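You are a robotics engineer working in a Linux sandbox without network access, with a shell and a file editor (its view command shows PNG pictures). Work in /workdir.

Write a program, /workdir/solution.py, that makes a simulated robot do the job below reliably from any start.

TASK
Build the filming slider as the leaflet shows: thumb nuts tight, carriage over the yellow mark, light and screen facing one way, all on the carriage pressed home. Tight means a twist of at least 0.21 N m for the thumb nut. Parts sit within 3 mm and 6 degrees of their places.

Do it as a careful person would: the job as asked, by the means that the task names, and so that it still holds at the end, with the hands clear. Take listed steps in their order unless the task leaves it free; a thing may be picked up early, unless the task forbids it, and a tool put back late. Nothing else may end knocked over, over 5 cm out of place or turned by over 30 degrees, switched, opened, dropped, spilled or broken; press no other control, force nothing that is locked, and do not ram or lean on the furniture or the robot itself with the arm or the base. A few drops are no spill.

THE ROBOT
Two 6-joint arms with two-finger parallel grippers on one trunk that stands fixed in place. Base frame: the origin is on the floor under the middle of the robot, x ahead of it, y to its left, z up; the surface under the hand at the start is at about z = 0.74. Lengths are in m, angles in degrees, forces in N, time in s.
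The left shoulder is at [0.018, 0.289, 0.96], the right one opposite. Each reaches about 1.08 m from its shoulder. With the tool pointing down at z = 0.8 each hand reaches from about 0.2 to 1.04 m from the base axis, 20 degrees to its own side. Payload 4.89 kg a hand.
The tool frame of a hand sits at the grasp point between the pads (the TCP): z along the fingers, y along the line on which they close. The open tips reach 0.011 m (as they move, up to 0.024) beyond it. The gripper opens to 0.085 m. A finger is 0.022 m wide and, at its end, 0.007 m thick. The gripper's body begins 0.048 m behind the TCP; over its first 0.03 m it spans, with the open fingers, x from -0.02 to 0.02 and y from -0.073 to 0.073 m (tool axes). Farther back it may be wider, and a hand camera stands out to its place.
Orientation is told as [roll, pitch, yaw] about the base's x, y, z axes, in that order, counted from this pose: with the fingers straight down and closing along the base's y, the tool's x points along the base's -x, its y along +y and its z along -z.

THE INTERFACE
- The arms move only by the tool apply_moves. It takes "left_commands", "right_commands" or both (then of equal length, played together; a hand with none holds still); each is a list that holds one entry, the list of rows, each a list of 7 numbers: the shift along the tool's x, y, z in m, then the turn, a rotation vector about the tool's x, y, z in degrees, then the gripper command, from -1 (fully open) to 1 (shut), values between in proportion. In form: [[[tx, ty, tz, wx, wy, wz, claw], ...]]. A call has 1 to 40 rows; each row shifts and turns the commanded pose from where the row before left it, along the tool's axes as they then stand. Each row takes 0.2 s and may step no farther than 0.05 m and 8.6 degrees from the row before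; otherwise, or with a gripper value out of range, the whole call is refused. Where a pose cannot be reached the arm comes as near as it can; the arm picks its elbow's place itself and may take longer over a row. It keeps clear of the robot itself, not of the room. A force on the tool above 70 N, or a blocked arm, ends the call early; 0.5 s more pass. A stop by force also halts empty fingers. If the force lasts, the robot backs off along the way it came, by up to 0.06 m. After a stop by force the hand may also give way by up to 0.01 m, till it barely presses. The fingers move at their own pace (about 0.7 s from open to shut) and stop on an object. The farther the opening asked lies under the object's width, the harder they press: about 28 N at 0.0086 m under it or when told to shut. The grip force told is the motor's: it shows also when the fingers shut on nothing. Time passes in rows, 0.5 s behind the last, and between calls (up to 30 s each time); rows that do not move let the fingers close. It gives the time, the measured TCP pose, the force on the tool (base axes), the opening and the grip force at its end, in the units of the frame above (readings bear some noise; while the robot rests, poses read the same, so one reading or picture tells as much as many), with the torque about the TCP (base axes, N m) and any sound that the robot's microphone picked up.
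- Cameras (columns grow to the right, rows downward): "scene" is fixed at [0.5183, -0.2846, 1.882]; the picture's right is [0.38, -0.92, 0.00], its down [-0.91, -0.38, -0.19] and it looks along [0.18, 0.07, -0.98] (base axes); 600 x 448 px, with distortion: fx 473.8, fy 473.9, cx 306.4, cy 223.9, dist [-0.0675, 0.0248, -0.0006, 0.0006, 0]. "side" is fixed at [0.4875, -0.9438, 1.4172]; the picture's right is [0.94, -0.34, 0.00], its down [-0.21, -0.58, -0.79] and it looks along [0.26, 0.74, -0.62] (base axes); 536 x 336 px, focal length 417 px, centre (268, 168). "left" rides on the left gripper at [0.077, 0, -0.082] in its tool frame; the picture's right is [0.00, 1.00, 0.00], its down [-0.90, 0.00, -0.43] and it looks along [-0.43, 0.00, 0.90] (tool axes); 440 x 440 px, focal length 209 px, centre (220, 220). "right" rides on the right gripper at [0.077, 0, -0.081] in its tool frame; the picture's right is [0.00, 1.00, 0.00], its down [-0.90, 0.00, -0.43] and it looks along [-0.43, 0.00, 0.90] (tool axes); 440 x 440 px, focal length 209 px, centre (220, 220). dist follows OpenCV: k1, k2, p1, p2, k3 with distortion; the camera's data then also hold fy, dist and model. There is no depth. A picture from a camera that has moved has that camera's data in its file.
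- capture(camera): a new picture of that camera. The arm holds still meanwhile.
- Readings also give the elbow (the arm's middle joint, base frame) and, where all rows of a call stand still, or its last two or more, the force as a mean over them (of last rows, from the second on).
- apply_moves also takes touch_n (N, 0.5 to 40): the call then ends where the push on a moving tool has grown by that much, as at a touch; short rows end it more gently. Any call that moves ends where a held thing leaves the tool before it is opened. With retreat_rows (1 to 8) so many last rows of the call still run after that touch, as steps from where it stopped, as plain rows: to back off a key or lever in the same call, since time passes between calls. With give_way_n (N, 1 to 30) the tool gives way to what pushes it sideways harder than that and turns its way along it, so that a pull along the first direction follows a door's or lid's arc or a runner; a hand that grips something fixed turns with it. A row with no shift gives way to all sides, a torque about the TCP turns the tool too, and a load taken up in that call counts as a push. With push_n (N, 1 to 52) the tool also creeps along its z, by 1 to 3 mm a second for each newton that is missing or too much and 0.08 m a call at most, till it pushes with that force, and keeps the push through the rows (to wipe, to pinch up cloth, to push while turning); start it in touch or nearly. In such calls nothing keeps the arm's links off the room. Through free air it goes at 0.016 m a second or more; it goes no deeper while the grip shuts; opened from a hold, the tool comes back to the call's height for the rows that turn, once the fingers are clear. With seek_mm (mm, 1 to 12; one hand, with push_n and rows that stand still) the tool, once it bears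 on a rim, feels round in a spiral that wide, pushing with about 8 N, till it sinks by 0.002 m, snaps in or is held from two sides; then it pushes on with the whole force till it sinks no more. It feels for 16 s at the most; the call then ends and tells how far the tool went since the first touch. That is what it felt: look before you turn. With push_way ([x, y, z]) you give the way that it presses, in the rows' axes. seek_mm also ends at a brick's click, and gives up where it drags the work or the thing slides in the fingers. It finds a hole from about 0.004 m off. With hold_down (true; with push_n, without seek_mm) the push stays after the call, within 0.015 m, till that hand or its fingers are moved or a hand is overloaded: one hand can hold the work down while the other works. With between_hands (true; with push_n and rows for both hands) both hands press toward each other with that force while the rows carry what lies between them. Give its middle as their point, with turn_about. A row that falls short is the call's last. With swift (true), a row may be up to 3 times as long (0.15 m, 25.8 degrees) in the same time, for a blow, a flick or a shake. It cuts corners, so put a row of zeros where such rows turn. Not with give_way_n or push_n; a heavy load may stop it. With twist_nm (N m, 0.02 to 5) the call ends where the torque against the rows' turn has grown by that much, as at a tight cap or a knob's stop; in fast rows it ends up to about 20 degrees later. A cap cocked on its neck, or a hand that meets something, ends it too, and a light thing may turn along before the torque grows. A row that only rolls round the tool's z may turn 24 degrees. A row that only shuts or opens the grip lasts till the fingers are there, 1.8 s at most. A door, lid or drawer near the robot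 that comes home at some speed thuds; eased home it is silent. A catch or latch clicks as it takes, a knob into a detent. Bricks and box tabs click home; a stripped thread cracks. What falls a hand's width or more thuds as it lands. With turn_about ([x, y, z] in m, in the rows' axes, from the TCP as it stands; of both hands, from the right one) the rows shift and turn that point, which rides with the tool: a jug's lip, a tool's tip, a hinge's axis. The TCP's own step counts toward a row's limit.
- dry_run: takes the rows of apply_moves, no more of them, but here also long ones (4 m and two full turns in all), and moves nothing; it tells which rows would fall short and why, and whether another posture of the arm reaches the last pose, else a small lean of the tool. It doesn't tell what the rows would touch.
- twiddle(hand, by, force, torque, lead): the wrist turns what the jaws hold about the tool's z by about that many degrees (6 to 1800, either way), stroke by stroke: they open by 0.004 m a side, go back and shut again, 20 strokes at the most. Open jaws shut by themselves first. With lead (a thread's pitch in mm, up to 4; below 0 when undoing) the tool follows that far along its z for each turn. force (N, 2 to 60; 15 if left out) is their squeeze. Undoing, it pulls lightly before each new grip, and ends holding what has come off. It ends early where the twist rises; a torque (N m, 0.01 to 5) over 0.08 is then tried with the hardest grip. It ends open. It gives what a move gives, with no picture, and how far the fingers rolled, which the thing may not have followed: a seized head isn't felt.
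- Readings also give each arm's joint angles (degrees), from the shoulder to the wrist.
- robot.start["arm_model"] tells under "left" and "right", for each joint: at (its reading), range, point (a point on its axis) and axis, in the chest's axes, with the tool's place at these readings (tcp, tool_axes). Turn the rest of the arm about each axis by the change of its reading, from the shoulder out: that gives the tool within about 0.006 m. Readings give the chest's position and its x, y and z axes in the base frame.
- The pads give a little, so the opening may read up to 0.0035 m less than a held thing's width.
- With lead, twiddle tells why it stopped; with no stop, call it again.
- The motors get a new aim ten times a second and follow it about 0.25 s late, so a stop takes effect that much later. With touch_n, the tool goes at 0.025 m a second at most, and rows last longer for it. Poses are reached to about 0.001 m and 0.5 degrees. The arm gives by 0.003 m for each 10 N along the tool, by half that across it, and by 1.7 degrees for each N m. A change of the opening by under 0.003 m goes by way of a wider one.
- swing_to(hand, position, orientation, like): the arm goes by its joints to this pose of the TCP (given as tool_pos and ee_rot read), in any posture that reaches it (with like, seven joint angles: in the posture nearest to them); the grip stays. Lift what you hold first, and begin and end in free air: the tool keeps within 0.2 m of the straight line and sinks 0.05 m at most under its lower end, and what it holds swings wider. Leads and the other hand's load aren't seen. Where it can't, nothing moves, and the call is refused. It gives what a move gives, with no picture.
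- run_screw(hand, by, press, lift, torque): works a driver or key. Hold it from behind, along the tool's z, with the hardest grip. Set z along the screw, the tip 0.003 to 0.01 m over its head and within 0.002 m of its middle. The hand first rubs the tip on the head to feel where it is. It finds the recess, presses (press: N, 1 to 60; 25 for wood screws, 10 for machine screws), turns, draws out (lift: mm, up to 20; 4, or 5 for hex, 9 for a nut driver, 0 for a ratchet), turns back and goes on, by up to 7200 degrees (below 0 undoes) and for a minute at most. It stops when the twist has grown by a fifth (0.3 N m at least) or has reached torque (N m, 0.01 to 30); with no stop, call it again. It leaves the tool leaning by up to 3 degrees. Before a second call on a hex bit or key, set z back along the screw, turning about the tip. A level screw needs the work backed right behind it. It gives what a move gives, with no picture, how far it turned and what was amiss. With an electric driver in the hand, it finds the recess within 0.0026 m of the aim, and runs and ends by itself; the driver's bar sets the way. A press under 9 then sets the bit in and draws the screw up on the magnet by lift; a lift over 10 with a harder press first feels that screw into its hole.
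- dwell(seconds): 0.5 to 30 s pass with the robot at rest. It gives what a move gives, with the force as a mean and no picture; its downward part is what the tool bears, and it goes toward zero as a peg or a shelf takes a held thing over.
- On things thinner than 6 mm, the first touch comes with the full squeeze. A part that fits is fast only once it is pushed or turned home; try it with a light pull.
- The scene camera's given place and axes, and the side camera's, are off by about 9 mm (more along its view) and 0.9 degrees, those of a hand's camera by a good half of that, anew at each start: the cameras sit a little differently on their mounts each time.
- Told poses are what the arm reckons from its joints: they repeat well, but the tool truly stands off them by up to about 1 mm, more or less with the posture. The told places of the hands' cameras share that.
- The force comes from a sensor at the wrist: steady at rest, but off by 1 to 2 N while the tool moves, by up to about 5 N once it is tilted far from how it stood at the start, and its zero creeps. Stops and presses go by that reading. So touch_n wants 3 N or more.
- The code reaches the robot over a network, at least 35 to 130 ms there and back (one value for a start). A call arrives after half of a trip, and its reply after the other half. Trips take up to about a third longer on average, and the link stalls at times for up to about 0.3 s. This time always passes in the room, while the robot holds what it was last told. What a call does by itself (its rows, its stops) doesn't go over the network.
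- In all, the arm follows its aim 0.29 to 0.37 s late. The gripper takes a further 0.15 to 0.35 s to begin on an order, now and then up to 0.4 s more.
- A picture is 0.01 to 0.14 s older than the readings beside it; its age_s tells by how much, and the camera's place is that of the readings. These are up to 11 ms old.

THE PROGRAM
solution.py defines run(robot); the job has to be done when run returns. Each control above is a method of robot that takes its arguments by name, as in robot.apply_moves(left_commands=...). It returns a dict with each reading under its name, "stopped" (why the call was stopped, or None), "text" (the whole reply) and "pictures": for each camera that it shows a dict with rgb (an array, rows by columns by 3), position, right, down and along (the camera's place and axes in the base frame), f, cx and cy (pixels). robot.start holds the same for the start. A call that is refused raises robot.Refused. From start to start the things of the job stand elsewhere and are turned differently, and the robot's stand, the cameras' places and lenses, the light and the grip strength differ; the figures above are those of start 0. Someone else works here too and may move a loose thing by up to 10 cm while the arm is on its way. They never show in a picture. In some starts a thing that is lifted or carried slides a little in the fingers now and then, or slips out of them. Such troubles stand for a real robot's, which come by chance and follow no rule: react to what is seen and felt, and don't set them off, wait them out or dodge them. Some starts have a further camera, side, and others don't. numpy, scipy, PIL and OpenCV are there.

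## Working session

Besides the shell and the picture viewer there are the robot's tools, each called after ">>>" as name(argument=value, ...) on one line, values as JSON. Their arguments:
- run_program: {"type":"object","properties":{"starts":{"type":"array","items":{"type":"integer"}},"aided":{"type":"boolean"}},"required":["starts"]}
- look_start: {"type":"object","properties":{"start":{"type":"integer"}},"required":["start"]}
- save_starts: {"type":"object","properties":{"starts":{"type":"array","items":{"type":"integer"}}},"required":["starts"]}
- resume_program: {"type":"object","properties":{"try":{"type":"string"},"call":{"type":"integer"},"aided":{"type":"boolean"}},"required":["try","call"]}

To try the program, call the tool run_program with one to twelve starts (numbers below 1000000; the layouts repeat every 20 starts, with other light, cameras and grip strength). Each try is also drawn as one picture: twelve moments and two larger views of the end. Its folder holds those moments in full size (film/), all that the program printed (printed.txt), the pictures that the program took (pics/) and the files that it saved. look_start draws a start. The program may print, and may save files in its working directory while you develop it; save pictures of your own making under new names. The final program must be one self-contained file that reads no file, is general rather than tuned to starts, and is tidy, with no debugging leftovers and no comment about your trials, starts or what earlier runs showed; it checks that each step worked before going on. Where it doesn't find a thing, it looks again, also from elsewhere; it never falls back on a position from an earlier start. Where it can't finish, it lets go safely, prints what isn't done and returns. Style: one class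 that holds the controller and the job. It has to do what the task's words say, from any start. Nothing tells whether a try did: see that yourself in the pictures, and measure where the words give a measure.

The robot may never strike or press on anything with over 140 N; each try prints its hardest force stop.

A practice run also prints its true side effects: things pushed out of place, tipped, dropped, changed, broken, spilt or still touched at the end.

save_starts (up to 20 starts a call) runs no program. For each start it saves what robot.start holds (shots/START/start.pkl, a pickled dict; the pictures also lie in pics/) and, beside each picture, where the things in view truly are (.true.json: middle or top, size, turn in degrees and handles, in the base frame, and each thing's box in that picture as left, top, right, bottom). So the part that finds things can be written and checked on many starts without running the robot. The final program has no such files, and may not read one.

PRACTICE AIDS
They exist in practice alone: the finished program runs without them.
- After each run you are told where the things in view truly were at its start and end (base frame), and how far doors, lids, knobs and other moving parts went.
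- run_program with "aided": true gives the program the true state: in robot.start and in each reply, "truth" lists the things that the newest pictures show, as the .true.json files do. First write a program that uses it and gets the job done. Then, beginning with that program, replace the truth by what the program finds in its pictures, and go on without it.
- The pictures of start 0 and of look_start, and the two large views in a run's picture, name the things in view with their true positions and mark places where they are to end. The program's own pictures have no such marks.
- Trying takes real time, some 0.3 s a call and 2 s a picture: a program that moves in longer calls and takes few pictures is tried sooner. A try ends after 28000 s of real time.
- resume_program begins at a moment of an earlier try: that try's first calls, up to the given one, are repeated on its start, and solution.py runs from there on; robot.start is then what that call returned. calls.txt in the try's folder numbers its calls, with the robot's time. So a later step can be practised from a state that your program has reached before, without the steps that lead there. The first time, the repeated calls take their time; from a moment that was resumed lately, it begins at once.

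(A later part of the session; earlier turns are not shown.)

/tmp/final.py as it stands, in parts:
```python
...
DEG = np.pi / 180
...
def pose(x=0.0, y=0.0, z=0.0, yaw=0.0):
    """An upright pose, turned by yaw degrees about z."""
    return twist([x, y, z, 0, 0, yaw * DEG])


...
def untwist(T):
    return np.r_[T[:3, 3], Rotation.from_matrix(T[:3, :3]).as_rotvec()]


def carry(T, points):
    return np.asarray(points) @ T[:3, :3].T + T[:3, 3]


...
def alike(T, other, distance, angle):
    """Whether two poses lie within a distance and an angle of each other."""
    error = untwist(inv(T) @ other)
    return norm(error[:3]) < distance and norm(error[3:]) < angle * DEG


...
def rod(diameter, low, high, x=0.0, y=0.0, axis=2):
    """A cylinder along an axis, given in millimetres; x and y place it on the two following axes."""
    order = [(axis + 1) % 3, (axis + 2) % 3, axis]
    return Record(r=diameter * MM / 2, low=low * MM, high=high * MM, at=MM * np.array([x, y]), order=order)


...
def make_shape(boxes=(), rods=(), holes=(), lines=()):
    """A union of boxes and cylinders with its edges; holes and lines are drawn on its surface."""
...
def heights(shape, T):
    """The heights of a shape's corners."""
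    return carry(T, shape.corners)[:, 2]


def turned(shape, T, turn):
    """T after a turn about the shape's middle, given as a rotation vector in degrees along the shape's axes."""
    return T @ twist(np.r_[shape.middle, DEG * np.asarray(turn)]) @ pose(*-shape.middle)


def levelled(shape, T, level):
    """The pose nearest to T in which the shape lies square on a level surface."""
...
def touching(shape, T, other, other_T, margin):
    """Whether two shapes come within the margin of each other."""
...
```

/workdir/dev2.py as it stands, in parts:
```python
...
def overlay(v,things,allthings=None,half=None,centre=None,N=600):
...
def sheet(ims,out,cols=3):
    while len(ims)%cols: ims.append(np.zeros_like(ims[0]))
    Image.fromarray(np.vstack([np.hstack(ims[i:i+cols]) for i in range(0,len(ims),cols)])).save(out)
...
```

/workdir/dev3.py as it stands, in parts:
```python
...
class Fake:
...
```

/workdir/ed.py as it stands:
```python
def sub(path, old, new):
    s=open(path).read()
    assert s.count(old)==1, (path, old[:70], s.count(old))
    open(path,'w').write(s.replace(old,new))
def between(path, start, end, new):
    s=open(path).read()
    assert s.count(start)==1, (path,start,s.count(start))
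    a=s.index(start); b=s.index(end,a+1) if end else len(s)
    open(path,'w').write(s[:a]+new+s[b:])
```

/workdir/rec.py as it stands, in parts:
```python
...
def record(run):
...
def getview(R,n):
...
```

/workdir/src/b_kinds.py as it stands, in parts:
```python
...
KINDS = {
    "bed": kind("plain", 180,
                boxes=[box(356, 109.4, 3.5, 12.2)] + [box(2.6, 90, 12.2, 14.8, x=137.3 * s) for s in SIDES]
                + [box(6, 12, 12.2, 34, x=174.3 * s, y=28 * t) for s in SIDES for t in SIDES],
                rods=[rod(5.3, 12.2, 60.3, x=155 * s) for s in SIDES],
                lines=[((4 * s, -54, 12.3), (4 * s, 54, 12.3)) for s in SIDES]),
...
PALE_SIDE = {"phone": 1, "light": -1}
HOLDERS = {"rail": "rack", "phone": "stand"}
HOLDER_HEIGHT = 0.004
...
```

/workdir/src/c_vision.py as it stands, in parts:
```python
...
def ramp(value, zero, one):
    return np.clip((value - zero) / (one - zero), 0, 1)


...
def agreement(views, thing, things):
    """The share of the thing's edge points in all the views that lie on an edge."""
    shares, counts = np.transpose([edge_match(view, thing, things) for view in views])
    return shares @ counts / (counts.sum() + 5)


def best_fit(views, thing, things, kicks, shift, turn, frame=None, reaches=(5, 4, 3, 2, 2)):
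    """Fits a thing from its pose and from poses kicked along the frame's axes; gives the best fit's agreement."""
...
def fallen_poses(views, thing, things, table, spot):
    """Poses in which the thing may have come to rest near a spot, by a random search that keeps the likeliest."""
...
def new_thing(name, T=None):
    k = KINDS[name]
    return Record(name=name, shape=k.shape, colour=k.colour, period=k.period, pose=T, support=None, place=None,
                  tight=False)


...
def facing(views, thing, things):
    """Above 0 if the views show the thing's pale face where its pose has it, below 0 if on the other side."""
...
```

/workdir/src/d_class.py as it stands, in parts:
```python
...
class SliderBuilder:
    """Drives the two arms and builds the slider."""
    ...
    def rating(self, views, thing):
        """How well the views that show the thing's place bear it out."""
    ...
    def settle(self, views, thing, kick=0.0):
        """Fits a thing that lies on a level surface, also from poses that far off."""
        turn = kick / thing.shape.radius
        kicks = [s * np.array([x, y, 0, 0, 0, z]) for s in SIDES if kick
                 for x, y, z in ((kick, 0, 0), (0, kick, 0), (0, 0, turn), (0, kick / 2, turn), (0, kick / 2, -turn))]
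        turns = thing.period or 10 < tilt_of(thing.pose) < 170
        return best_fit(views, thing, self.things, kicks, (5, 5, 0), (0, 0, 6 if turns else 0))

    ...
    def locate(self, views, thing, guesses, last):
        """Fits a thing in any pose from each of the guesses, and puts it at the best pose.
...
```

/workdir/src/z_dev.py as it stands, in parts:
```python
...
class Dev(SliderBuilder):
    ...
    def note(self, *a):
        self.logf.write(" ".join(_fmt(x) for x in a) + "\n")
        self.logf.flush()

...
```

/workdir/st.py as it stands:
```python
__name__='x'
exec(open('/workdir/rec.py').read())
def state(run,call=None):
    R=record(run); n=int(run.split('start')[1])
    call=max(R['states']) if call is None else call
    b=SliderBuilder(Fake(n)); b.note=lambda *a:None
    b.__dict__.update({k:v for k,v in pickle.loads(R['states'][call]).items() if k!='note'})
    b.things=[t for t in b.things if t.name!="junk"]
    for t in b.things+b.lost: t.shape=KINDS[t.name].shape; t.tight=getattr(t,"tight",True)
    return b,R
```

View /workdir/v/r.png

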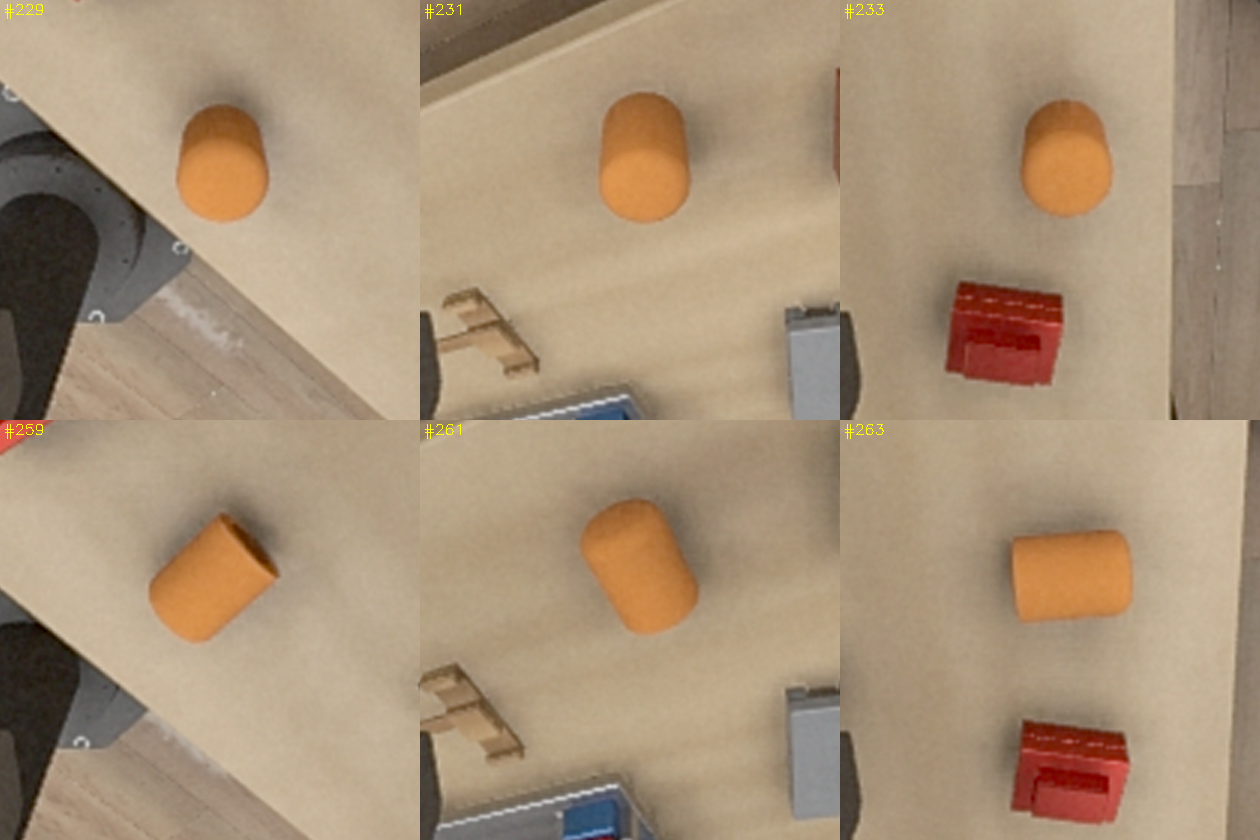

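```bash
cd /workdir && cat > tloc.py <<'EOF'
__name__='x'
exec(open('/workdir/st.py').read())
import re
def episodes(pats):
    for pat in pats:
      for d in sorted(glob.glob('/workdir/runs/%s*'%pat)):
        if not os.path.exists(d+'/record.pkl') or not os.path.exists(d+'/log.txt'): continue
        looks=[]; name=None
        for l in open(d+'/log.txt'):
            m=re.match(r'   #(\d+) look',l)
            if m: looks.append(int(m.group(1)))
            elif l.startswith('hunt'):
                name=l.split()[1]; g=re.findall(r'\(([^)]*)\)',l); last=np.array(g[-1].split(),float)
            elif l.startswith('located'):
                g=re.findall(r'\(([^)]*)\)',l); w=l.split()
                if len(g)<2: continue
                yield os.path.basename(d),name,looks[-3:],last,float(w[1]),float(w[2]),np.array(g[0].split(),float),np.array(g[1].split(),float),w[-1]
if 'list' in sys.argv:
    for e in episodes(sys.argv[2:]): print(e[0],e[1],e[2],'%.2f %.2f'%e[4:6],np.round(e[6],3),np.round(e[7],2),e[8][:8])
EOF
python3 tloc.py list 01 02 | awk '{print}' | grep -v 027_start45 | cut -c1-150 | head -150; ls runs | tr '\n' ' '
```

```text
021_start1 clamp [59, 61, 63] 0.65 0.86 [ 0.63 -0.21  0.76] [-0.79 -0.    0.62] 0.000207
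021_start1 phone [128, 130, 132] 0.66 0.77 [ 0.93 -0.4   0.74] [ 0. -1. -0.] -5.5e-13
021_start1 carriage [237, 239, 241] 0.10 0.32 [ 0.48 -0.59  0.79] [ 1. -0.  0.] 1.388e-1
021_start1 carriage [243, 245, 247] 0.49 0.78 [ 0.75 -0.03  0.77] [ 0.01 -0.    1.  ] 0.01319
021_start1 windscreen [297, 299, 301] 0.51 0.67 [0.66 0.06 0.76] [-0.2   0.97  0.14] -0.00058
021_start1 nut [351, 353, 355] 0.37 0.60 [ 0.65 -0.25  0.75] [-0. -1.  0.] 1.659e-1
021_start4 rail [62, 64, 66] 0.46 0.69 [0.58 0.01 0.75] [ 0. -0.  1.] 2.797e-1
021_start4 windscreen [95, 97, 99] 0.51 0.73 [0.8  0.17 0.76] [-1. -0.  0.] 2.565e-1
021_start4 nut [167, 169, 171] 0.61 0.81 [ 0.6  -0.28  0.75] [0. 0. 1.] 1.275e-1
021_start4 microphone [201, 203, 205] 0.56 0.73 [0.69 0.23 0.75] [-0.  1. -0.] 1.528e-1
021_start4 clamp [255, 257, 259] 0.61 0.83 [ 0.48 -0.2   0.76] [ 1.  0. -0.] 1.606e-1
021_start4 clamp [324, 326, 328] 0.72 0.86 [ 0.5  -0.23  0.75] [-0.  0.  1.] 1.938e-1
021_start5 microphone [60, 62, 64] 0.47 0.76 [0.63 0.06 0.76] [ 1. -0.  0.] -1.307e-
021_start5 microphone [93, 95, 97] 0.46 0.75 [0.64 0.05 0.76] [-0.  1.  0.] -1.711e-
021_start5 phone [149, 151, 153] 0.21 0.56 [ 1.1  -0.65  0.77] [0.07 0.79 0.61] -0.00203
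021_start5 phone [155, 157, 159] 0.43 0.79 [ 0.66 -0.16  0.79] [-0.    0.01  1.  ] 0.01263
021_start5 saddle [209, 211, 213] 0.68 0.90 [0.63 0.03 0.75] [-0. -0. -1.] -2.117e-
021_start5 microphone [215, 217, 219] 0.39 0.72 [0.62 0.07 0.77] [ 0. -0.  1.] 1.493e-1
021_start5 light [291, 293, 295] 0.05 0.38 [ 0.33 -0.48  0.75] [-0.  1.  0.] 1.11e-16
021_start5 light [297, 299, 301] 0.41 0.75 [ 0.76 -0.08  0.76] [ 0.24 -0.97  0.01] -0.00135
021_start5 bar [388, 390, 392] 0.71 0.94 [ 0.69 -0.16  0.77] [-0.    0.01  1.  ] 0.0123
021_start6 microphone [60, 62, 64] 0.07 0.26 [0.25 0.43 0.75] [1. 0. 0.] 8.993e-1
021_start6 microphone [67, 69, 71] 0.45 0.84 [0.64 0.04 0.77] [ 0.06 -1.    0.  ] 0.01325
021_start6 windscreen [121, 123, 125] 0.68 0.91 [0.79 0.36 0.76] [ 0. -0.  1.] 1.666e-1
021_start6 phone [157, 159, 161] 0.65 0.79 [ 0.8  -0.29  0.75] [-0.01 -0.95 -0.31] -0.00116
021_start6 light [226, 228, 230] 0.03 0.21 [ 0.48 -0.7   0.77] [-0. -0.  1.] 2.109e-1
021_start6 light [233, 235, 237] 0.30 0.76 [0.67 0.16 0.76] [-0.07 -0.95  0.31] 1.338e-0
021_start6 light [240, 242, 244] 0.15 0.29 [0.63 0.01 0.79] [-0.99 -0.06 -0.13] 0.01327
021_start6 light [263, 265, 267] 0.07 0.25 [0.57 0.61 0.77] [-0.25 -0.17  0.95] -0.00339
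021_start6 light [269, 271, 273] 0.28 0.71 [0.67 0.16 0.76] [-0.08 -0.95  0.29] 5.899e-0
021_start6 light [276, 278, 280] 0.14 0.27 [0.61 0.04 0.77] [ 0.14 -0.98 -0.17] 0.008308
021_start6 light [299, 301, 303] 0.05 0.20 [0.33 0.45 0.77] [-0.  0.  1.] -1.321e-
021_start6 light [305, 307, 309] 0.24 0.57 [0.67 0.16 0.76] [ 0.25 -0.97  0.01] 0.003474
021_start6 light [312, 314, 316] 0.14 0.26 [0.61 0.02 0.79] [ 0.63 -0.28  0.72] 0.01239
021_start6 nut [347, 349, 351] 0.60 0.79 [ 0.57 -0.37  0.74] [ 0.01 -0.03 -1.  ] -0.00516
022_start10 saddle [59, 61, 63] 0.69 0.85 [ 0.63 -0.12  0.77] [-0.15  0.   -0.99] 0.01301
022_start10 saddle [83, 85, 87] 0.49 0.84 [ 0.53 -0.12  0.79] [0. 1. 0.] 1.722e-1
022_start10 saddle [107, 109, 111] 0.59 0.81 [ 0.71 -0.21  0.75] [-0.  0.  1.] 4.755e-1
022_start14 rail [132, 134, 136] 0.66 0.88 [ 0.47 -0.13  0.75] [-0. -0.  1.] 0.004
022_start14 nut [425, 427, 429] 0.11 0.35 [0.26 0.4  0.76] [ 0.91  0.39 -0.16] 0.004981
022_start14 nut [431, 433, 435] 0.53 0.83 [0.64 0.   0.8 ] [-0.01 -0.02  1.  ] 0.05349
022_start14 nut [455, 457, 459] 0.66 0.88 [0.63 0.07 0.75] [0. 0. 1.] 2.576e-1
022_start7 nut [282, 284, 286] 0.73 0.92 [0.66 0.41 0.75] [ 0. -0.  1.] 4.874e-1
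023_start0 nut [234, 236, 238] 0.72 0.91 [0.66 0.19 0.75] [ 0. -0.  1.] 2.148e-1
023_start10 carriage [269, 271, 273] 0.71 0.85 [0.71 0.29 0.75] [ 0. -0.  1.] 6.917e-1
023_start13 cradle [322, 324, 326] 0.36 0.55 [ 0.62 -0.46  0.79] [-0. -0.  1.] 1.911e-1
023_start13 riser [329, 331, 333] 0.67 0.84 [0.7  0.12 0.76] [-0.  0.  1.] -5.836e-
023_start14 microphone [559, 561, 563] 0.06 0.25 [0.35 0.4  0.77] [-0.08  0.31 -0.95] 5.257e-0
023_start14 microphone [566, 568, 570] 0.30 0.57 [ 0.61 -0.21  0.8 ] [-0.97  0.24  0.03] 0.0452
023_start14 microphone [572, 574, 576] 0.26 0.49 [ 0.62 -0.2   0.81] [-0.47 -0.58  0.66] 0.03613
023_start14 microphone [595, 597, 599] 0.04 0.20 [0.31 0.44 0.77] [-0.  0.  1.] -1.554e-
023_start14 microphone [602, 604, 606] 0.28 0.54 [ 0.61 -0.21  0.8 ] [-0.98  0.18  0.04] 0.04834
023_start14 microphone [608, 610, 612] 0.32 0.56 [ 0.63 -0.24  0.8 ] [-0.19  0.98  0.08] 0.04201
023_start14 microphone [637, 639, 641] 0.05 0.25 [0.35 0.4  0.77] [-0.31 -0.02 -0.95] -0.00057
023_start14 microphone [644, 646, 648] 0.15 0.27 [ 0.63 -0.24  0.8 ] [-1.   -0.02  0.05] 0.04157
023_start14 microphone [650, 652, 654] 0.31 0.60 [ 0.62 -0.24  0.8 ] [-0.42 -0.91  0.02] 0.04516
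023_start14 microphone [677, 679, 681] 0.06 0.26 [0.35 0.4  0.77] [ 0.08 -0.27 -0.96] -0.00156
023_start14 microphone [684, 686, 688] 0.15 0.29 [ 0.63 -0.24  0.79] [-0.98  0.01 -0.18] 0.0382
023_start14 microphone [690, 692, 694] 0.24 0.49 [ 0.62 -0.24  0.8 ] [-0.96  0.26  0.05] 0.0428
023_start14 microphone [713, 715, 717] 0.06 0.28 [0.35 0.4  0.77] [-0.23 -0.16 -0.96] -0.00064
023_start14 microphone [720, 722, 724] 0.19 0.37 [ 0.63 -0.24  0.79] [-0.98 -0.01 -0.19] 0.03887
023_start14 microphone [726, 728, 730] 0.26 0.50 [ 0.62 -0.24  0.8 ] [-0.96  0.26  0.06] 0.04253
024_start22 nut [225, 227, 229] 0.75 0.95 [0.79 0.24 0.75] [-0.  0.  1.] -8.094e-
024_start34 rail [141, 143, 145] 0.74 0.97 [ 0.47 -0.13  0.75] [0. 0. 1.] 0.004
027_start41 saddle [79, 81, 83] 0.66 0.90 [0.64 0.43 0.75] [0. 0. 1.] -1.05e-1
027_start43 saddle [53, 55, 57] 0.68 0.91 [0.83 0.31 0.75] [0. 0. 1.] 2.366e-1
027_start43 cradle [379, 381, 383] 0.34 0.56 [ 0.59 -0.02  0.86] [-0. -0.  1.] 0.07284
027_start43 cradle [385, 387, 389] 0.27 0.66 [ 0.59 -0.02  0.86] [ 0. -0.  1.] 0.07345
027_start44 saddle [85, 87, 89] 0.52 0.83 [0.49 0.52 0.76] [-1. -0. -0.] -5.658e-
027_start44 saddle [109, 111, 113] 0.40 0.80 [0.5  0.51 0.79] [ 0.  1. -0.] -7.503e-
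027_start44 saddle [133, 135, 137] 0.60 0.83 [0.5  0.51 0.75] [0. 0. 1.] -7.865e-
027_start44 clamp [285, 287, 289] 0.77 0.91 [ 0.61 -0.43  0.75] [-0. -0.  1.] -4.509e-
027_start48 rail [140, 142, 144] 0.57 0.75 [ 0.5  -0.03  0.75] [0. 0. 1.] 0.004
027_start49 rail [117, 119, 121] 0.57 0.84 [ 0.65 -0.03  0.75] [0. 0. 1.] 9.813e-1
027_start49 carriage [124, 126, 128] 0.73 0.87 [0.64 0.47 0.75] [ 0. -0.  1.] -2.056e-
027_start49 carriage [172, 174, 176] 0.73 0.86 [0.64 0.47 0.75] [ 0. -0.  1.] -5.269e-
027_start49 carriage [194, 196, 198] 0.72 0.86 [0.64 0.47 0.75] [0. 0. 1.] -7.572e-
027_start49 carriage [216, 218, 220] 0.69 0.82 [0.64 0.47 0.75] [ 0. -0.  1.] -1.228e-
027_start49 carriage [238, 240, 242] 0.72 0.85 [0.64 0.47 0.75] [ 0. -0.  1.] -5.169e-
027_start49 carriage [260, 262, 264] 0.72 0.86 [0.64 0.47 0.75] [ 0. -0.  1.] -1.37e-1
027_start51 clamp [161, 163, 165] 0.76 0.91 [ 0.69 -0.29  0.75] [ 0. -0.  1.] 3.281e-1
027_start51 carriage [313, 315, 317] 0.68 0.80 [0.8  0.39 0.76] [0. 0. 1.] -1.789e-
027_start55 saddle [83, 85, 87] 0.63 0.88 [0.6  0.44 0.75] [-0. -0.  1.] -3.486e-
027_start56 clamp [179, 181, 183] 0.73 0.87 [ 0.52 -0.44  0.75] [ 0. -0.  1.] 2.816e-1
027_start56 nut [268, 270, 272] 0.59 0.78 [0.36 0.2  0.74] [ 0.01 -0.    1.  ] -0.004
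027_start56 nut [292, 294, 296] 0.68 0.86 [0.41 0.21 0.75] [-0.  0. -1.] -1.321e-
002_start2 003_start2 004_start2 005_start2 006_start0 006_start11 006_start16 006_start18 006_start2 006_start3 007_start3 008_start3 009_start3 010_start2 011_start2 012_start2 013_start2 014_start2 015_start2 016_start2 017_start0 017_start1 017_start13 017_start17 017_start4 017_start5 017_start6 017_start9 018_start6 019_start6 020_start0 021_start1 021_start4 021_start5 021_start6 022_start0 022_start10 022_start12 022_start13 022_start14 022_start15 022_start7 022_start8 023_start0 023_start10 023_start13 023_start14 024_start19 024_start22 024_start27 024_start34 025_start34 026_start13 027_start41 027_start43 027_start44 027_start45 027_start46 027_start48 027_start49 027_start51 027_start52 027_start55 027_start56 027_start57 
```

```bash
cd /workdir && cat > p7.py <<'EOF'
exec(open('/workdir/ed.py').read())
between('src/d_class.py','    def locate(self, views, thing, guesses, last):',None,'''    def locate(self, views, thing, guesses, last):
        """Fits a thing in any pose from each of the guesses, and puts it at the best pose.

        It must neither sink into the table nor float.  Of poses that look alike, the one turned least from the last
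        known pose is taken.
        """
        def tried(T, free=True):
            thing.pose = T
            best_fit(views, thing, self.things, [], 4, 5) if free else self.settle(views, thing)
            merit = self.rating(views, thing) - 0.01 * norm(untwist(inv(last) @ thing.pose)[3:]) + 0.03 * (not free)
            if thing.name in PALE_SIDE:
                merit += 0.06 * np.clip(facing(views, thing, self.things), -1, 1)
            return merit, thing.pose

        def unlikely(T):
            gap = heights(thing.shape, T).min() - self.table
            borne = gap > 0 and any(touching(thing.shape, T, other.shape, other.pose, 0.004) for other in self.things)
            return 0 if borne else 0.2 * ramp(abs(gap), 0.0015, 0.004)

        _, best = max(map(tried, guesses), key=itemgetter(0))
        levels = self.table + HOLDER_HEIGHT * np.arange(1 + (thing.name in HOLDERS))
        fits = []
        for flip in 180 * np.eye(4, 3):
            merit, T = tried(turned(thing.shape, best, flip))
            if thing.name == "rail":
                T = turned(thing.shape, T, (-np.arctan2(T[2, 1], T[2, 2]) / DEG, 0, 0))
            squared = [tried(levelled(thing.shape, T, level), free=False) for level in levels]
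            leaning = [] if any(alike(T, square, 0.003, 5) for _, square in squared) else [(merit - unlikely(T), T)]
            fits += leaning + squared
        self.note("fits", [(merit, T[2, :3], 1000 * (heights(thing.shape, T).min() - self.table)) for merit, T in fits])
        _, thing.pose = max(fits, key=itemgetter(0))
''')
EOF
python3 p7.py
cat >> tloc.py <<'EOF'
else:
    only=[a[5:] for a in sys.argv if a.startswith('name=')]
    maxn=int(([a[2:] for a in sys.argv if a.startswith('n=')] or [999])[0])
    verbose='v' in sys.argv
    cache={}; cnt={}
    for run,name,looks,last,r0,a0,mid,row,gap in episodes([a for a in sys.argv[1:] if a[0]=='0']):
        if r0<0.2 or a0<0.6 or (only and name not in only[0].split(',')): continue
        cnt[run]=cnt.get(run,0)+1
        if cnt[run]>maxn: continue
        if run not in cache: cache={run:record(run)}
        R=cache[run]
        b=SliderBuilder(Fake(int(run.split('start')[1]))); b.table=R['table']
        vs=[getview(R,n) for n in looks]; views=[v for v,_ in vs]; b.things=[t for t in vs[0][1]]
        fits=[]; b.note=lambda *a: fits.append(a)
        thing=new_thing(name); lastT=pose(*last)
        t0=time.process_time()
        b.locate(views,thing,[lastT]+fallen_poses(views,thing,b.things,b.table,np.r_[mid[:2],b.table+0.02]),lastT)
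        m=carry(thing.pose,thing.shape.middle); new=thing.pose[2,:3]
        same=norm(m-mid)<0.004 and (abs(new[2]-row[2])<0.1)
        top=sorted(fits[-1][1],key=lambda f:-f[0])
        rival=next((f for f in top if abs(f[1][2]-top[0][1][2])>0.3),None)
        print('  ' if same else '!!',run,name,looks[0],'old %.2f %.2f'%(r0,a0),np.round(row,2),gap[:7],'new %.2f %.2f'%(b.rating(views,thing),agreement(views,thing,b.things)),np.round(new,2),'%.1f'%top[0][2],'d%.1f'%(1000*norm(m-mid)),'lead %.2f'%(top[0][0]-rival[0]) if rival else '', '%.0fs'%(time.process_time()-t0),flush=True)
        if verbose:
            for f in top: print('        %.2f'%f[0],np.round(f[1],2),'%.1f'%f[2])
EOF
(python3 tloc.py 027_start45 n=8 v > /tmp/a.txt 2>&1 &) ; python3 tloc.py 027_start56 021_start6 021_start1 021_start4 name=nut,windscreen v; sleep 20; cat /tmp/a.txt
```

```text
!! 027_start56 nut 268 old 0.59 0.78 [ 0.01 -0.    1.  ] -0.004 new 0.61 0.83 [-0. -0. -1.] -0.0 d3.9 lead 0.12 13s
        0.61 [-0. -0. -1.] -0.0
        0.61 [-0.  0. -1.] -0.0
        0.50 [ 0. -0.  1.] -0.0
        0.48 [-0.  0.  1.] -0.0
        0.37 [ 0.01 -0.    1.  ] -4.5
        0.35 [-0.01  0.    1.  ] -4.5
   027_start56 nut 292 old 0.68 0.86 [-0.  0. -1.] -1.321e new 0.67 0.86 [ 0.  0. -1.] -0.0 d0.1 lead 0.17 14s
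        0.67 [ 0.  0. -1.] -0.0
        0.67 [-0. -0. -1.] -0.0
        0.50 [0. 0. 1.] -0.0
        0.48 [-0. -0.  1.] -0.0
        0.42 [-0.01  0.    1.  ] -4.5
        0.40 [ 0.01 -0.    1.  ] -4.5
   021_start6 windscreen 121 old 0.68 0.91 [ 0. -0.  1.] 1.666e- new 0.48 0.65 [ 0. -0.  1.] -0.0 d2.5 lead 0.10 15s
        0.49 [ 0. -0.  1.] -0.0
        0.49 [-0.  0.  1.] -0.0
        0.39 [ 0.  0. -1.] -0.0
        0.39 [-0. -0. -1.] -0.0
        0.34 [ 0. -0. -1.] -4.4
        0.33 [-0.  0. -1.] -4.3
!! 021_start6 nut 347 old 0.60 0.79 [ 0.01 -0.03 -1.  ] -0.0051 new 0.67 0.84 [-0.  0. -1.] -0.0 d4.7 lead 0.20 14s
        0.67 [-0.  0. -1.] -0.0
        0.67 [ 0. -0. -1.] -0.0
        0.47 [ 0. -0.  1.] -0.0
        0.47 [-0.  0.  1.] -0.0
        0.41 [-0.    0.02  1.  ] -4.4
        0.40 [-0.   -0.02  1.  ] -4.4
!! 021_start1 windscreen 297 old 0.51 0.67 [-0.2   0.97  0.14] -0.0005 new 0.52 0.69 [ 1. -0.  0.] 0.0 d2.3  14s
        0.54 [ 1. -0.  0.] 0.0
        0.52 [-1.  0.  0.] 0.0
        0.52 [ 0.94 -0.35  0.02] -0.0
        0.50 [-0.94  0.35  0.02] 0.0
        0.45 [-0.93 -0.35  0.07] 0.3
        0.44 [0.93 0.35 0.07] 0.5
        0.43 [-1. -0.  0.] 0.0
        0.41 [ 1. -0.  0.] 0.0
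   021_start1 nut 351 old 0.37 0.60 [-0. -1.  0.] 1.659e- new 0.49 0.76 [ 1. -0. -0.] 0.0 d0.2  14s
        0.50 [ 1. -0. -0.] 0.0
        0.49 [-1.  0. -0.] 0.0
        0.48 [ 0.88  0.47 -0.01] 0.9
        0.47 [-0.88 -0.47 -0.01] 0.9
        0.17 [-1.  0. -0.] 0.0
        0.17 [-0.88  0.47 -0.02] 0.9
        0.16 [ 0.88 -0.47 -0.02] 0.9
        0.16 [ 1.  0. -0.] 0.0
   021_start4 windscreen 95 old 0.51 0.73 [-1. -0.  0.] 2.565e- new 0.53 0.72 [ 0.  1. -0.] -0.0 d2.3  13s
        0.54 [ 0.  1. -0.] -0.0
        0.53 [ 0. -1. -0.] -0.0
        0.51 [ 0.31  0.95 -0.  ] -0.3
        0.50 [-0.31 -0.95 -0.  ] -0.3
        0.43 [-0.  1.  0.] -0.0
        0.43 [-0. -1.  0.] -0.0
        0.40 [ 0.31 -0.95 -0.01] -0.7
        0.40 [-0.31  0.95 -0.01] -0.7
   021_start4 nut 167 old 0.61 0.81 [0. 0. 1.] 1.275e- new 0.74 0.93 [ 0. -0.  1.] 0.0 d0.0 lead 0.46 13s
        0.76 [ 0. -0.  1.] 0.0
        0.74 [-0.  0.  1.] 0.0
        0.30 [-0. -0. -1.] 0.0
        0.30 [ 0.  0. -1.] 0.0
!! 027_start45 windscreen 229 old 0.60 0.77 [ 0. -0. -1.] -0.0046 new 0.50 0.66 [-0. -0.  1.] -0.0 d4.7 lead 0.11 14s
        0.53 [-0. -0.  1.] -0.0
        0.51 [0. 0. 1.] -0.0
        0.41 [ 0. -0. -1.] -0.0
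        0.41 [-0. -0. -1.] -0.0
        0.37 [ 0. -0. -1.] -4.7
        0.37 [-0.  0. -1.] -4.6
   027_start45 nut 235 old 0.69 0.92 [-0.  0.  1.] 1.037e- new 0.70 0.92 [0. 0. 1.] 0.0 d0.1 lead 0.44 14s
        0.72 [0. 0. 1.] 0.0
        0.70 [-0. -0.  1.] 0.0
        0.28 [ 0.  0. -1.] 0.0
        0.27 [-0. -0. -1.] 0.0
        0.25 [ 0.03  0.02 -1.  ] 3.5
        0.24 [-0.03 -0.02 -1.  ] 3.5
   027_start45 windscreen 259 old 0.57 0.74 [-1. -0. -0.] -5.995e new 0.57 0.73 [ 1. -0. -0.] 0.0 d0.0  14s
        0.58 [ 1. -0. -0.] 0.0
        0.57 [-1.  0. -0.] -0.0
        0.56 [ 0.93 -0.36 -0.02] -0.4
        0.54 [-0.93  0.36 -0.02] -0.3
        0.41 [-0.93 -0.36  0.07] -0.1
        0.40 [-1.  0.  0.] 0.0
        0.40 [0.93 0.36 0.07] -0.1
        0.38 [ 1. -0.  0.] 0.0
!! 027_start45 windscreen 283 old 0.61 0.79 [ 0.  0. -1.] -0.0046 new 0.52 0.68 [0. 0. 1.] -0.0 d4.7 lead 0.14 14s
        0.54 [0. 0. 1.] -0.0
        0.53 [-0. -0.  1.] -0.0
        0.40 [ 0.  0. -1.] -0.0
        0.40 [-0.  0. -1.] -0.0
        0.38 [-0. -0. -1.] -4.6
        0.37 [ 0.  0. -1.] -4.6
   027_start45 windscreen 307 old 0.58 0.75 [ 1. -0. -0.] 1.965e- new 0.58 0.75 [ 1. -0. -0.] 0.0 d0.0  15s
        0.59 [ 1. -0. -0.] 0.0
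        0.57 [-1.  0. -0.] 0.0
        0.57 [ 0.98 -0.19 -0.02] -0.7
        0.55 [-0.98  0.19 -0.03] -0.7
        0.40 [-0.98 -0.19  0.07] -0.8
        0.40 [0.98 0.19 0.07] -0.4
        0.40 [-1.  0.  0.] 0.0
        0.39 [ 1. -0.  0.] 0.0
!! 027_start45 windscreen 331 old 0.62 0.80 [ 0.  0. -1.] -0.0045 new 0.55 0.71 [-0.  0.  1.] -0.0 d4.5 lead 0.16 13s
        0.57 [-0.  0.  1.] -0.0
        0.55 [ 0. -0.  1.] -0.0
        0.41 [-0.  0. -1.] -0.0
        0.41 [ 0. -0. -1.] -0.0
        0.39 [ 0. -0. -1.] -4.6
        0.39 [-0.  0. -1.] -4.6
   027_start45 windscreen 355 old 0.58 0.75 [1. 0. 0.] -4.574e new 0.57 0.74 [1. 0. 0.] -0.0 d0.1  13s
        0.59 [1. 0. 0.] -0.0
        0.58 [-1.  0.  0.] -0.0
        0.56 [0.99 0.17 0.01] -0.6
        0.54 [-0.99 -0.17  0.01] -0.6
        0.42 [-0.98  0.17  0.07] -0.6
        0.42 [-1.  0.  0.] 0.0
        0.40 [ 1. -0.  0.] 0.0
        0.40 [ 0.98 -0.17  0.07] -0.5
!! 027_start45 windscreen 395 old 0.64 0.83 [ 0.01  0.01 -1.  ] -0.0045 new 0.55 0.71 [-0. -0.  1.] -0.0 d4.5 lead 0.13 13s
        0.56 [-0. -0.  1.] -0.0
        0.56 [0. 0. 1.] -0.0
        0.43 [-0.  0. -1.] -0.0
        0.42 [-0. -0. -1.] -0.0
        0.41 [-0.01 -0.01 -1.  ] -4.6
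        0.41 [ 0.01  0.01 -1.  ] -4.6
```

```bash
cd /workdir && tail -36 src/d_class.py && python3 crop.py 420 3 027_start45:229:0.4565,0.0887,0.762:40 027_start45:231:0.4565,0.0887,0.762:40 027_start45:233:0.4565,0.0887,0.762:40 027_start45:259:windscreen:40 027_start45:261:windscreen:40 027_start45:263:windscreen:40; cat crop.py; cat dev2.py
```

```text
            if fits[-1][0] > 0.45:
                break
        rating, thing.pose = max([(0.0, known), *fits], key=itemgetter(0))
        return rating

    def locate(self, views, thing, guesses, last):
        """Fits a thing in any pose from each of the guesses, and puts it at the best pose.

        It must neither sink into the table nor float.  Of poses that look alike, the one turned least from the last
        known pose is taken.
        """
        def tried(T, free=True):
            thing.pose = T
            best_fit(views, thing, self.things, [], 4, 5) if free else self.settle(views, thing)
            merit = self.rating(views, thing) - 0.01 * norm(untwist(inv(last) @ thing.pose)[3:]) + 0.03 * (not free)
            if thing.name in PALE_SIDE:
                merit += 0.06 * np.clip(facing(views, thing, self.things), -1, 1)
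            return merit, thing.pose

        def unlikely(T):
            gap = heights(thing.shape, T).min() - self.table
            borne = gap > 0 and any(touching(thing.shape, T, other.shape, other.pose, 0.004) for other in self.things)
            return 0 if borne else 0.2 * ramp(abs(gap), 0.0015, 0.004)

        _, best = max(map(tried, guesses), key=itemgetter(0))
        levels = self.table + HOLDER_HEIGHT * np.arange(1 + (thing.name in HOLDERS))
        fits = []
        for flip in 180 * np.eye(4, 3):
            merit, T = tried(turned(thing.shape, best, flip))
            if thing.name == "rail":
                T = turned(thing.shape, T, (-np.arctan2(T[2, 1], T[2, 2]) / DEG, 0, 0))
            squared = [tried(levelled(thing.shape, T, level), free=False) for level in levels]
            leaning = [] if any(alike(T, square, 0.003, 5) for _, square in squared) else [(merit - unlikely(T), T)]
            fits += leaning + squared
        self.note("fits", [(merit, T[2, :3], 1000 * (heights(thing.shape, T).min() - self.table)) for merit, T in fits])
        _, thing.pose = max(fits, key=itemgetter(0))
# usage: crop.py N cols  run:call:name[:half] ...   crops round a thing; name ending in ! draws no overlay
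__name__='x'
exec(open('/workdir/rec.py').read())
N,cols=int(sys.argv[1]),int(sys.argv[2]); ims=[]; Rs={}
for a in sys.argv[3:]:
    run,n,name,*h=a.split(':'); R=Rs.setdefault(run,None) or record(run); Rs[run]=R
    v,things=getview(R,int(n)); raw=name.endswith('!'); name=name.strip('!')
    if name[0] in '0123456789': mid=np.array(eval(name)); t=None
    else:
        c=[t for t in things if t.name==name]
        if not c:
            later=[r for r in R['views'] if r['n']>int(n) and sum(x[0]==name for x in r['things'])]
            c=[new_thing(*x) for x in later[0]['things'] if x[0]==name]
        t=c[-1]; mid=carry(t.pose,t.shape.middle)
    half=float(h[0]) if h else 60
    ims.append(overlay(v,[new_thing('nut',pose(z=9))] if raw or t is None else [t],things,half=half,centre=project(v,mid)[0],N=N))
sheet(ims,'/workdir/v/r.png',cols)
import json,glob,sys,pickle,time
for _f in ('a_geom','b_kinds','c_vision'): exec(compile(open(f'/workdir/src/{_f}.py').read(),_f,'exec'))
from PIL import Image
TM=np.eye(4);TM[:3,:3]=np.array([[0,1,0],[-.9025,0,-.4307],[-.4307,0,.9025]]).T;TM[:3,3]=[.0768,0,-.0815]
def load(f,opening=85,mount=np.eye(4)):
    j=json.load(open(f[:-4]+'.json'))
    C=np.eye(4); M=np.array([j['right'],j['down'],j['along']]).T
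    U,_,V=np.linalg.svd(M); C[:3,:3]=U@V; C[:3,3]=j['position']
    rgb=np.array(Image.open(f).convert('RGB'))
    v=Record(name=f.split('/')[-1][:-4],hand='left' if 'left' in f else 'right',told=C,camera=C@mount,rgb=rgb,channels=edge_channels(rgb),f=j['f'],centre=np.array([j['cx'],j['cy']])-0.5,tool=C@inv(TM),gripper=gripper_shape(opening))
    v.open=~grow(silhouette(v,v.gripper,v.tool),6)
    t=tints(rgb);v.colours=colour_maps(t-table_tint(t,v.open))
    return v
def overlay(v,things,allthings=None,half=None,centre=None,N=600):
    pts=[visible_edges(v,t,allthings or things)[1] for t in things]
    p=np.vstack(pts)
    if centre is None: centre=(pts[0].min(0)+pts[0].max(0))/2 if len(pts[0]) else np.array([220,220])
    if half is None: half=(pts[0].max(0)-pts[0].min(0)).max()/2+12 if len(pts[0]) else 100
    z=N/(2*half)
    M=np.array([[z,0,N/2-z*centre[0]],[0,z,N/2-z*centre[1]]])
    im=cv2.warpAffine((255*(v.rgb/255.)**0.65).astype(np.uint8),M,(N,N),flags=cv2.INTER_CUBIC)
    for k,pp in enumerate(pts):
      for q in pp@M[:,:2].T+M[:,2]: cv2.circle(im,(int(q[0]*16),int(q[1]*16)),14,[(0,255,0),(255,0,255),(0,255,255)][k%3],-1,cv2.LINE_AA,4)
    cv2.putText(im,getattr(v,'name',''),(3,14),0,0.5,(255,255,0))
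    return im
def sheet(ims,out,cols=3):
    while len(ims)%cols: ims.append(np.zeros_like(ims[0]))
    Image.fromarray(np.vstack([np.hstack(ims[i:i+cols]) for i in range(0,len(ims),cols)])).save(out)
NAMES={'slider bed':'bed','rail saddle':'saddle','carbon rail':'rail','rail clamp':'clamp','slider carriage':'carriage','phone':'phone','thumb nut':'nut','riser block':'riser','phone cradle':'cradle','top bar':'bar','mini light panel':'light','microphone':'microphone'}
```

```bash
cd /workdir && cat > tw.py <<'EOF'
__name__='x'
exec(open('/workdir/st.py').read())
cases=[('027_start45',(229,231,233),(0.4565,0.0887),'up'),('027_start45',(283,285,287),None,'up'),('027_start45',(259,261,263),None,'lie'),('021_start6',(121,123,125),(0.79,0.36),'up'),('021_start4',(95,97,99),(0.8,0.17),'lie')]
data=[]
for run,looks,xy,how in cases:
    R=record(run); vs=[getview(R,n) for n in looks]
    b=SliderBuilder(Fake(int(run.split('start')[1]))); b.table=R['table']; b.things=vs[0][1]; b.note=lambda *a:None
    views=[v for v,_ in vs]; t=new_thing('windscreen')
    spot=np.r_[xy or (0.47,0.08),b.table+0.02]
    if xy is None:
        later=[r for r in R['views'] if r['n']>looks[-1] and sum(x[0]=='windscreen' for x in r['things'])]
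        T=[x[1] for x in later[0]['things'] if x[0]=='windscreen'][0]; spot[:2]=carry(T,t.shape.middle)[:2]
    b.locate(views,t,fallen_poses(views,t,b.things,b.table,spot),pose(*spot))
    data.append((b,views,t))
pickle.dump([(t.pose) for b,v,t in data],open('/tmp/tw.pkl','wb'))
ims=[overlay(v,[t],b.things+[t],N=300) for b,views,t in data for v in views]
sheet(ims,'/workdir/v/r.png',6)
def trial(label,shape):
    out=[]
    for b,views,t in data:
        res=[]
        for flip in ((0,0,0),(180,0,0)):
            x=new_thing('windscreen',t.pose); x.shape=shape
            x.pose=levelled(shape,turned(shape,t.pose,flip),b.table); b.settle(views,x,0.003)
            res.append('%.2f/%.2f'%(b.rating(views,x),agreement(views,x,b.things)))
        out.append(' '.join(res))
    print(label.ljust(28),' | '.join(out),flush=True)
def thin(shape,keep):
    k=keep(shape.points); shape.points,shape.tangents=shape.points[k],shape.tangents[k]; return shape
trial('now',KINDS['windscreen'].shape)
for h in (38.5,39.5,40.5,41.5):
    trial('no cap %.1f hole28'%h,thin(make_shape(rods=[rod(33.8,0,h),rod(26,43.5,44)],holes=[rod(28,0,0)]),lambda p:p[:,2]<0.043))
    trial('one cap %.1f hole28'%h,thin(make_shape(rods=[rod(33.8,0,h),rod(26,43.5,44)],holes=[rod(28,0,0)]),lambda p:np.abs(p[:,2]-0.0435)>0.0002))
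for d in (20,24,26,30):
    trial('no cap 40 hole%d'%d,thin(make_shape(rods=[rod(33.8,0,40),rod(26,43.5,44)],holes=[rod(d,0,0)]),lambda p:p[:,2]<0.043))
EOF
python3 tw.py
```

```text
now                          0.51/0.66 0.42/0.56 | 0.52/0.68 0.40/0.54 | 0.57/0.73 0.47/0.63 | 0.48/0.65 0.39/0.55 | 0.52/0.71 0.43/0.61
no cap 38.5 hole28           0.69/0.88 0.46/0.63 | 0.70/0.89 0.44/0.59 | 0.57/0.74 0.42/0.55 | 0.66/0.88 0.43/0.60 | 0.50/0.71 0.45/0.65
one cap 38.5 hole28          0.59/0.75 0.46/0.63 | 0.60/0.76 0.44/0.59 | 0.59/0.77 0.40/0.53 | 0.55/0.74 0.43/0.60 | 0.49/0.69 0.43/0.58
no cap 39.5 hole28           0.68/0.87 0.47/0.64 | 0.69/0.89 0.46/0.62 | 0.57/0.74 0.54/0.70 | 0.66/0.89 0.44/0.62 | 0.53/0.72 0.51/0.73
one cap 39.5 hole28          0.58/0.74 0.47/0.64 | 0.59/0.76 0.46/0.62 | 0.60/0.77 0.49/0.65 | 0.55/0.74 0.44/0.62 | 0.52/0.72 0.42/0.60
no cap 40.5 hole28           0.65/0.85 0.47/0.64 | 0.65/0.85 0.47/0.63 | 0.58/0.75 0.56/0.73 | 0.63/0.86 0.46/0.65 | 0.54/0.72 0.51/0.72
one cap 40.5 hole28          0.56/0.73 0.47/0.64 | 0.56/0.74 0.47/0.63 | 0.60/0.77 0.51/0.67 | 0.52/0.72 0.46/0.65 | 0.52/0.72 0.45/0.64
no cap 41.5 hole28           0.59/0.78 0.49/0.67 | 0.59/0.79 0.49/0.66 | 0.59/0.76 0.56/0.73 | 0.56/0.78 0.46/0.66 | 0.54/0.71 0.50/0.69
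one cap 41.5 hole28          0.51/0.69 0.49/0.67 | 0.52/0.69 0.49/0.66 | 0.60/0.78 0.51/0.68 | 0.47/0.65 0.46/0.66 | 0.52/0.70 0.50/0.69
no cap 40 hole20             0.67/0.86 0.42/0.57 | 0.68/0.88 0.40/0.54 | 0.56/0.72 0.54/0.70 | 0.65/0.88 0.39/0.55 | 0.56/0.77 0.51/0.72
no cap 40 hole24             0.67/0.86 0.43/0.59 | 0.68/0.88 0.42/0.56 | 0.57/0.74 0.53/0.68 | 0.65/0.88 0.39/0.55 | 0.56/0.76 0.51/0.73
no cap 40 hole26             0.67/0.86 0.45/0.62 | 0.68/0.88 0.44/0.59 | 0.57/0.73 0.53/0.69 | 0.65/0.88 0.41/0.58 | 0.54/0.73 0.52/0.74
no cap 40 hole30             0.67/0.86 0.47/0.64 | 0.68/0.88 0.46/0.62 | 0.58/0.74 0.55/0.71 | 0.65/0.88 0.45/0.63 | 0.56/0.77 0.52/0.74
```

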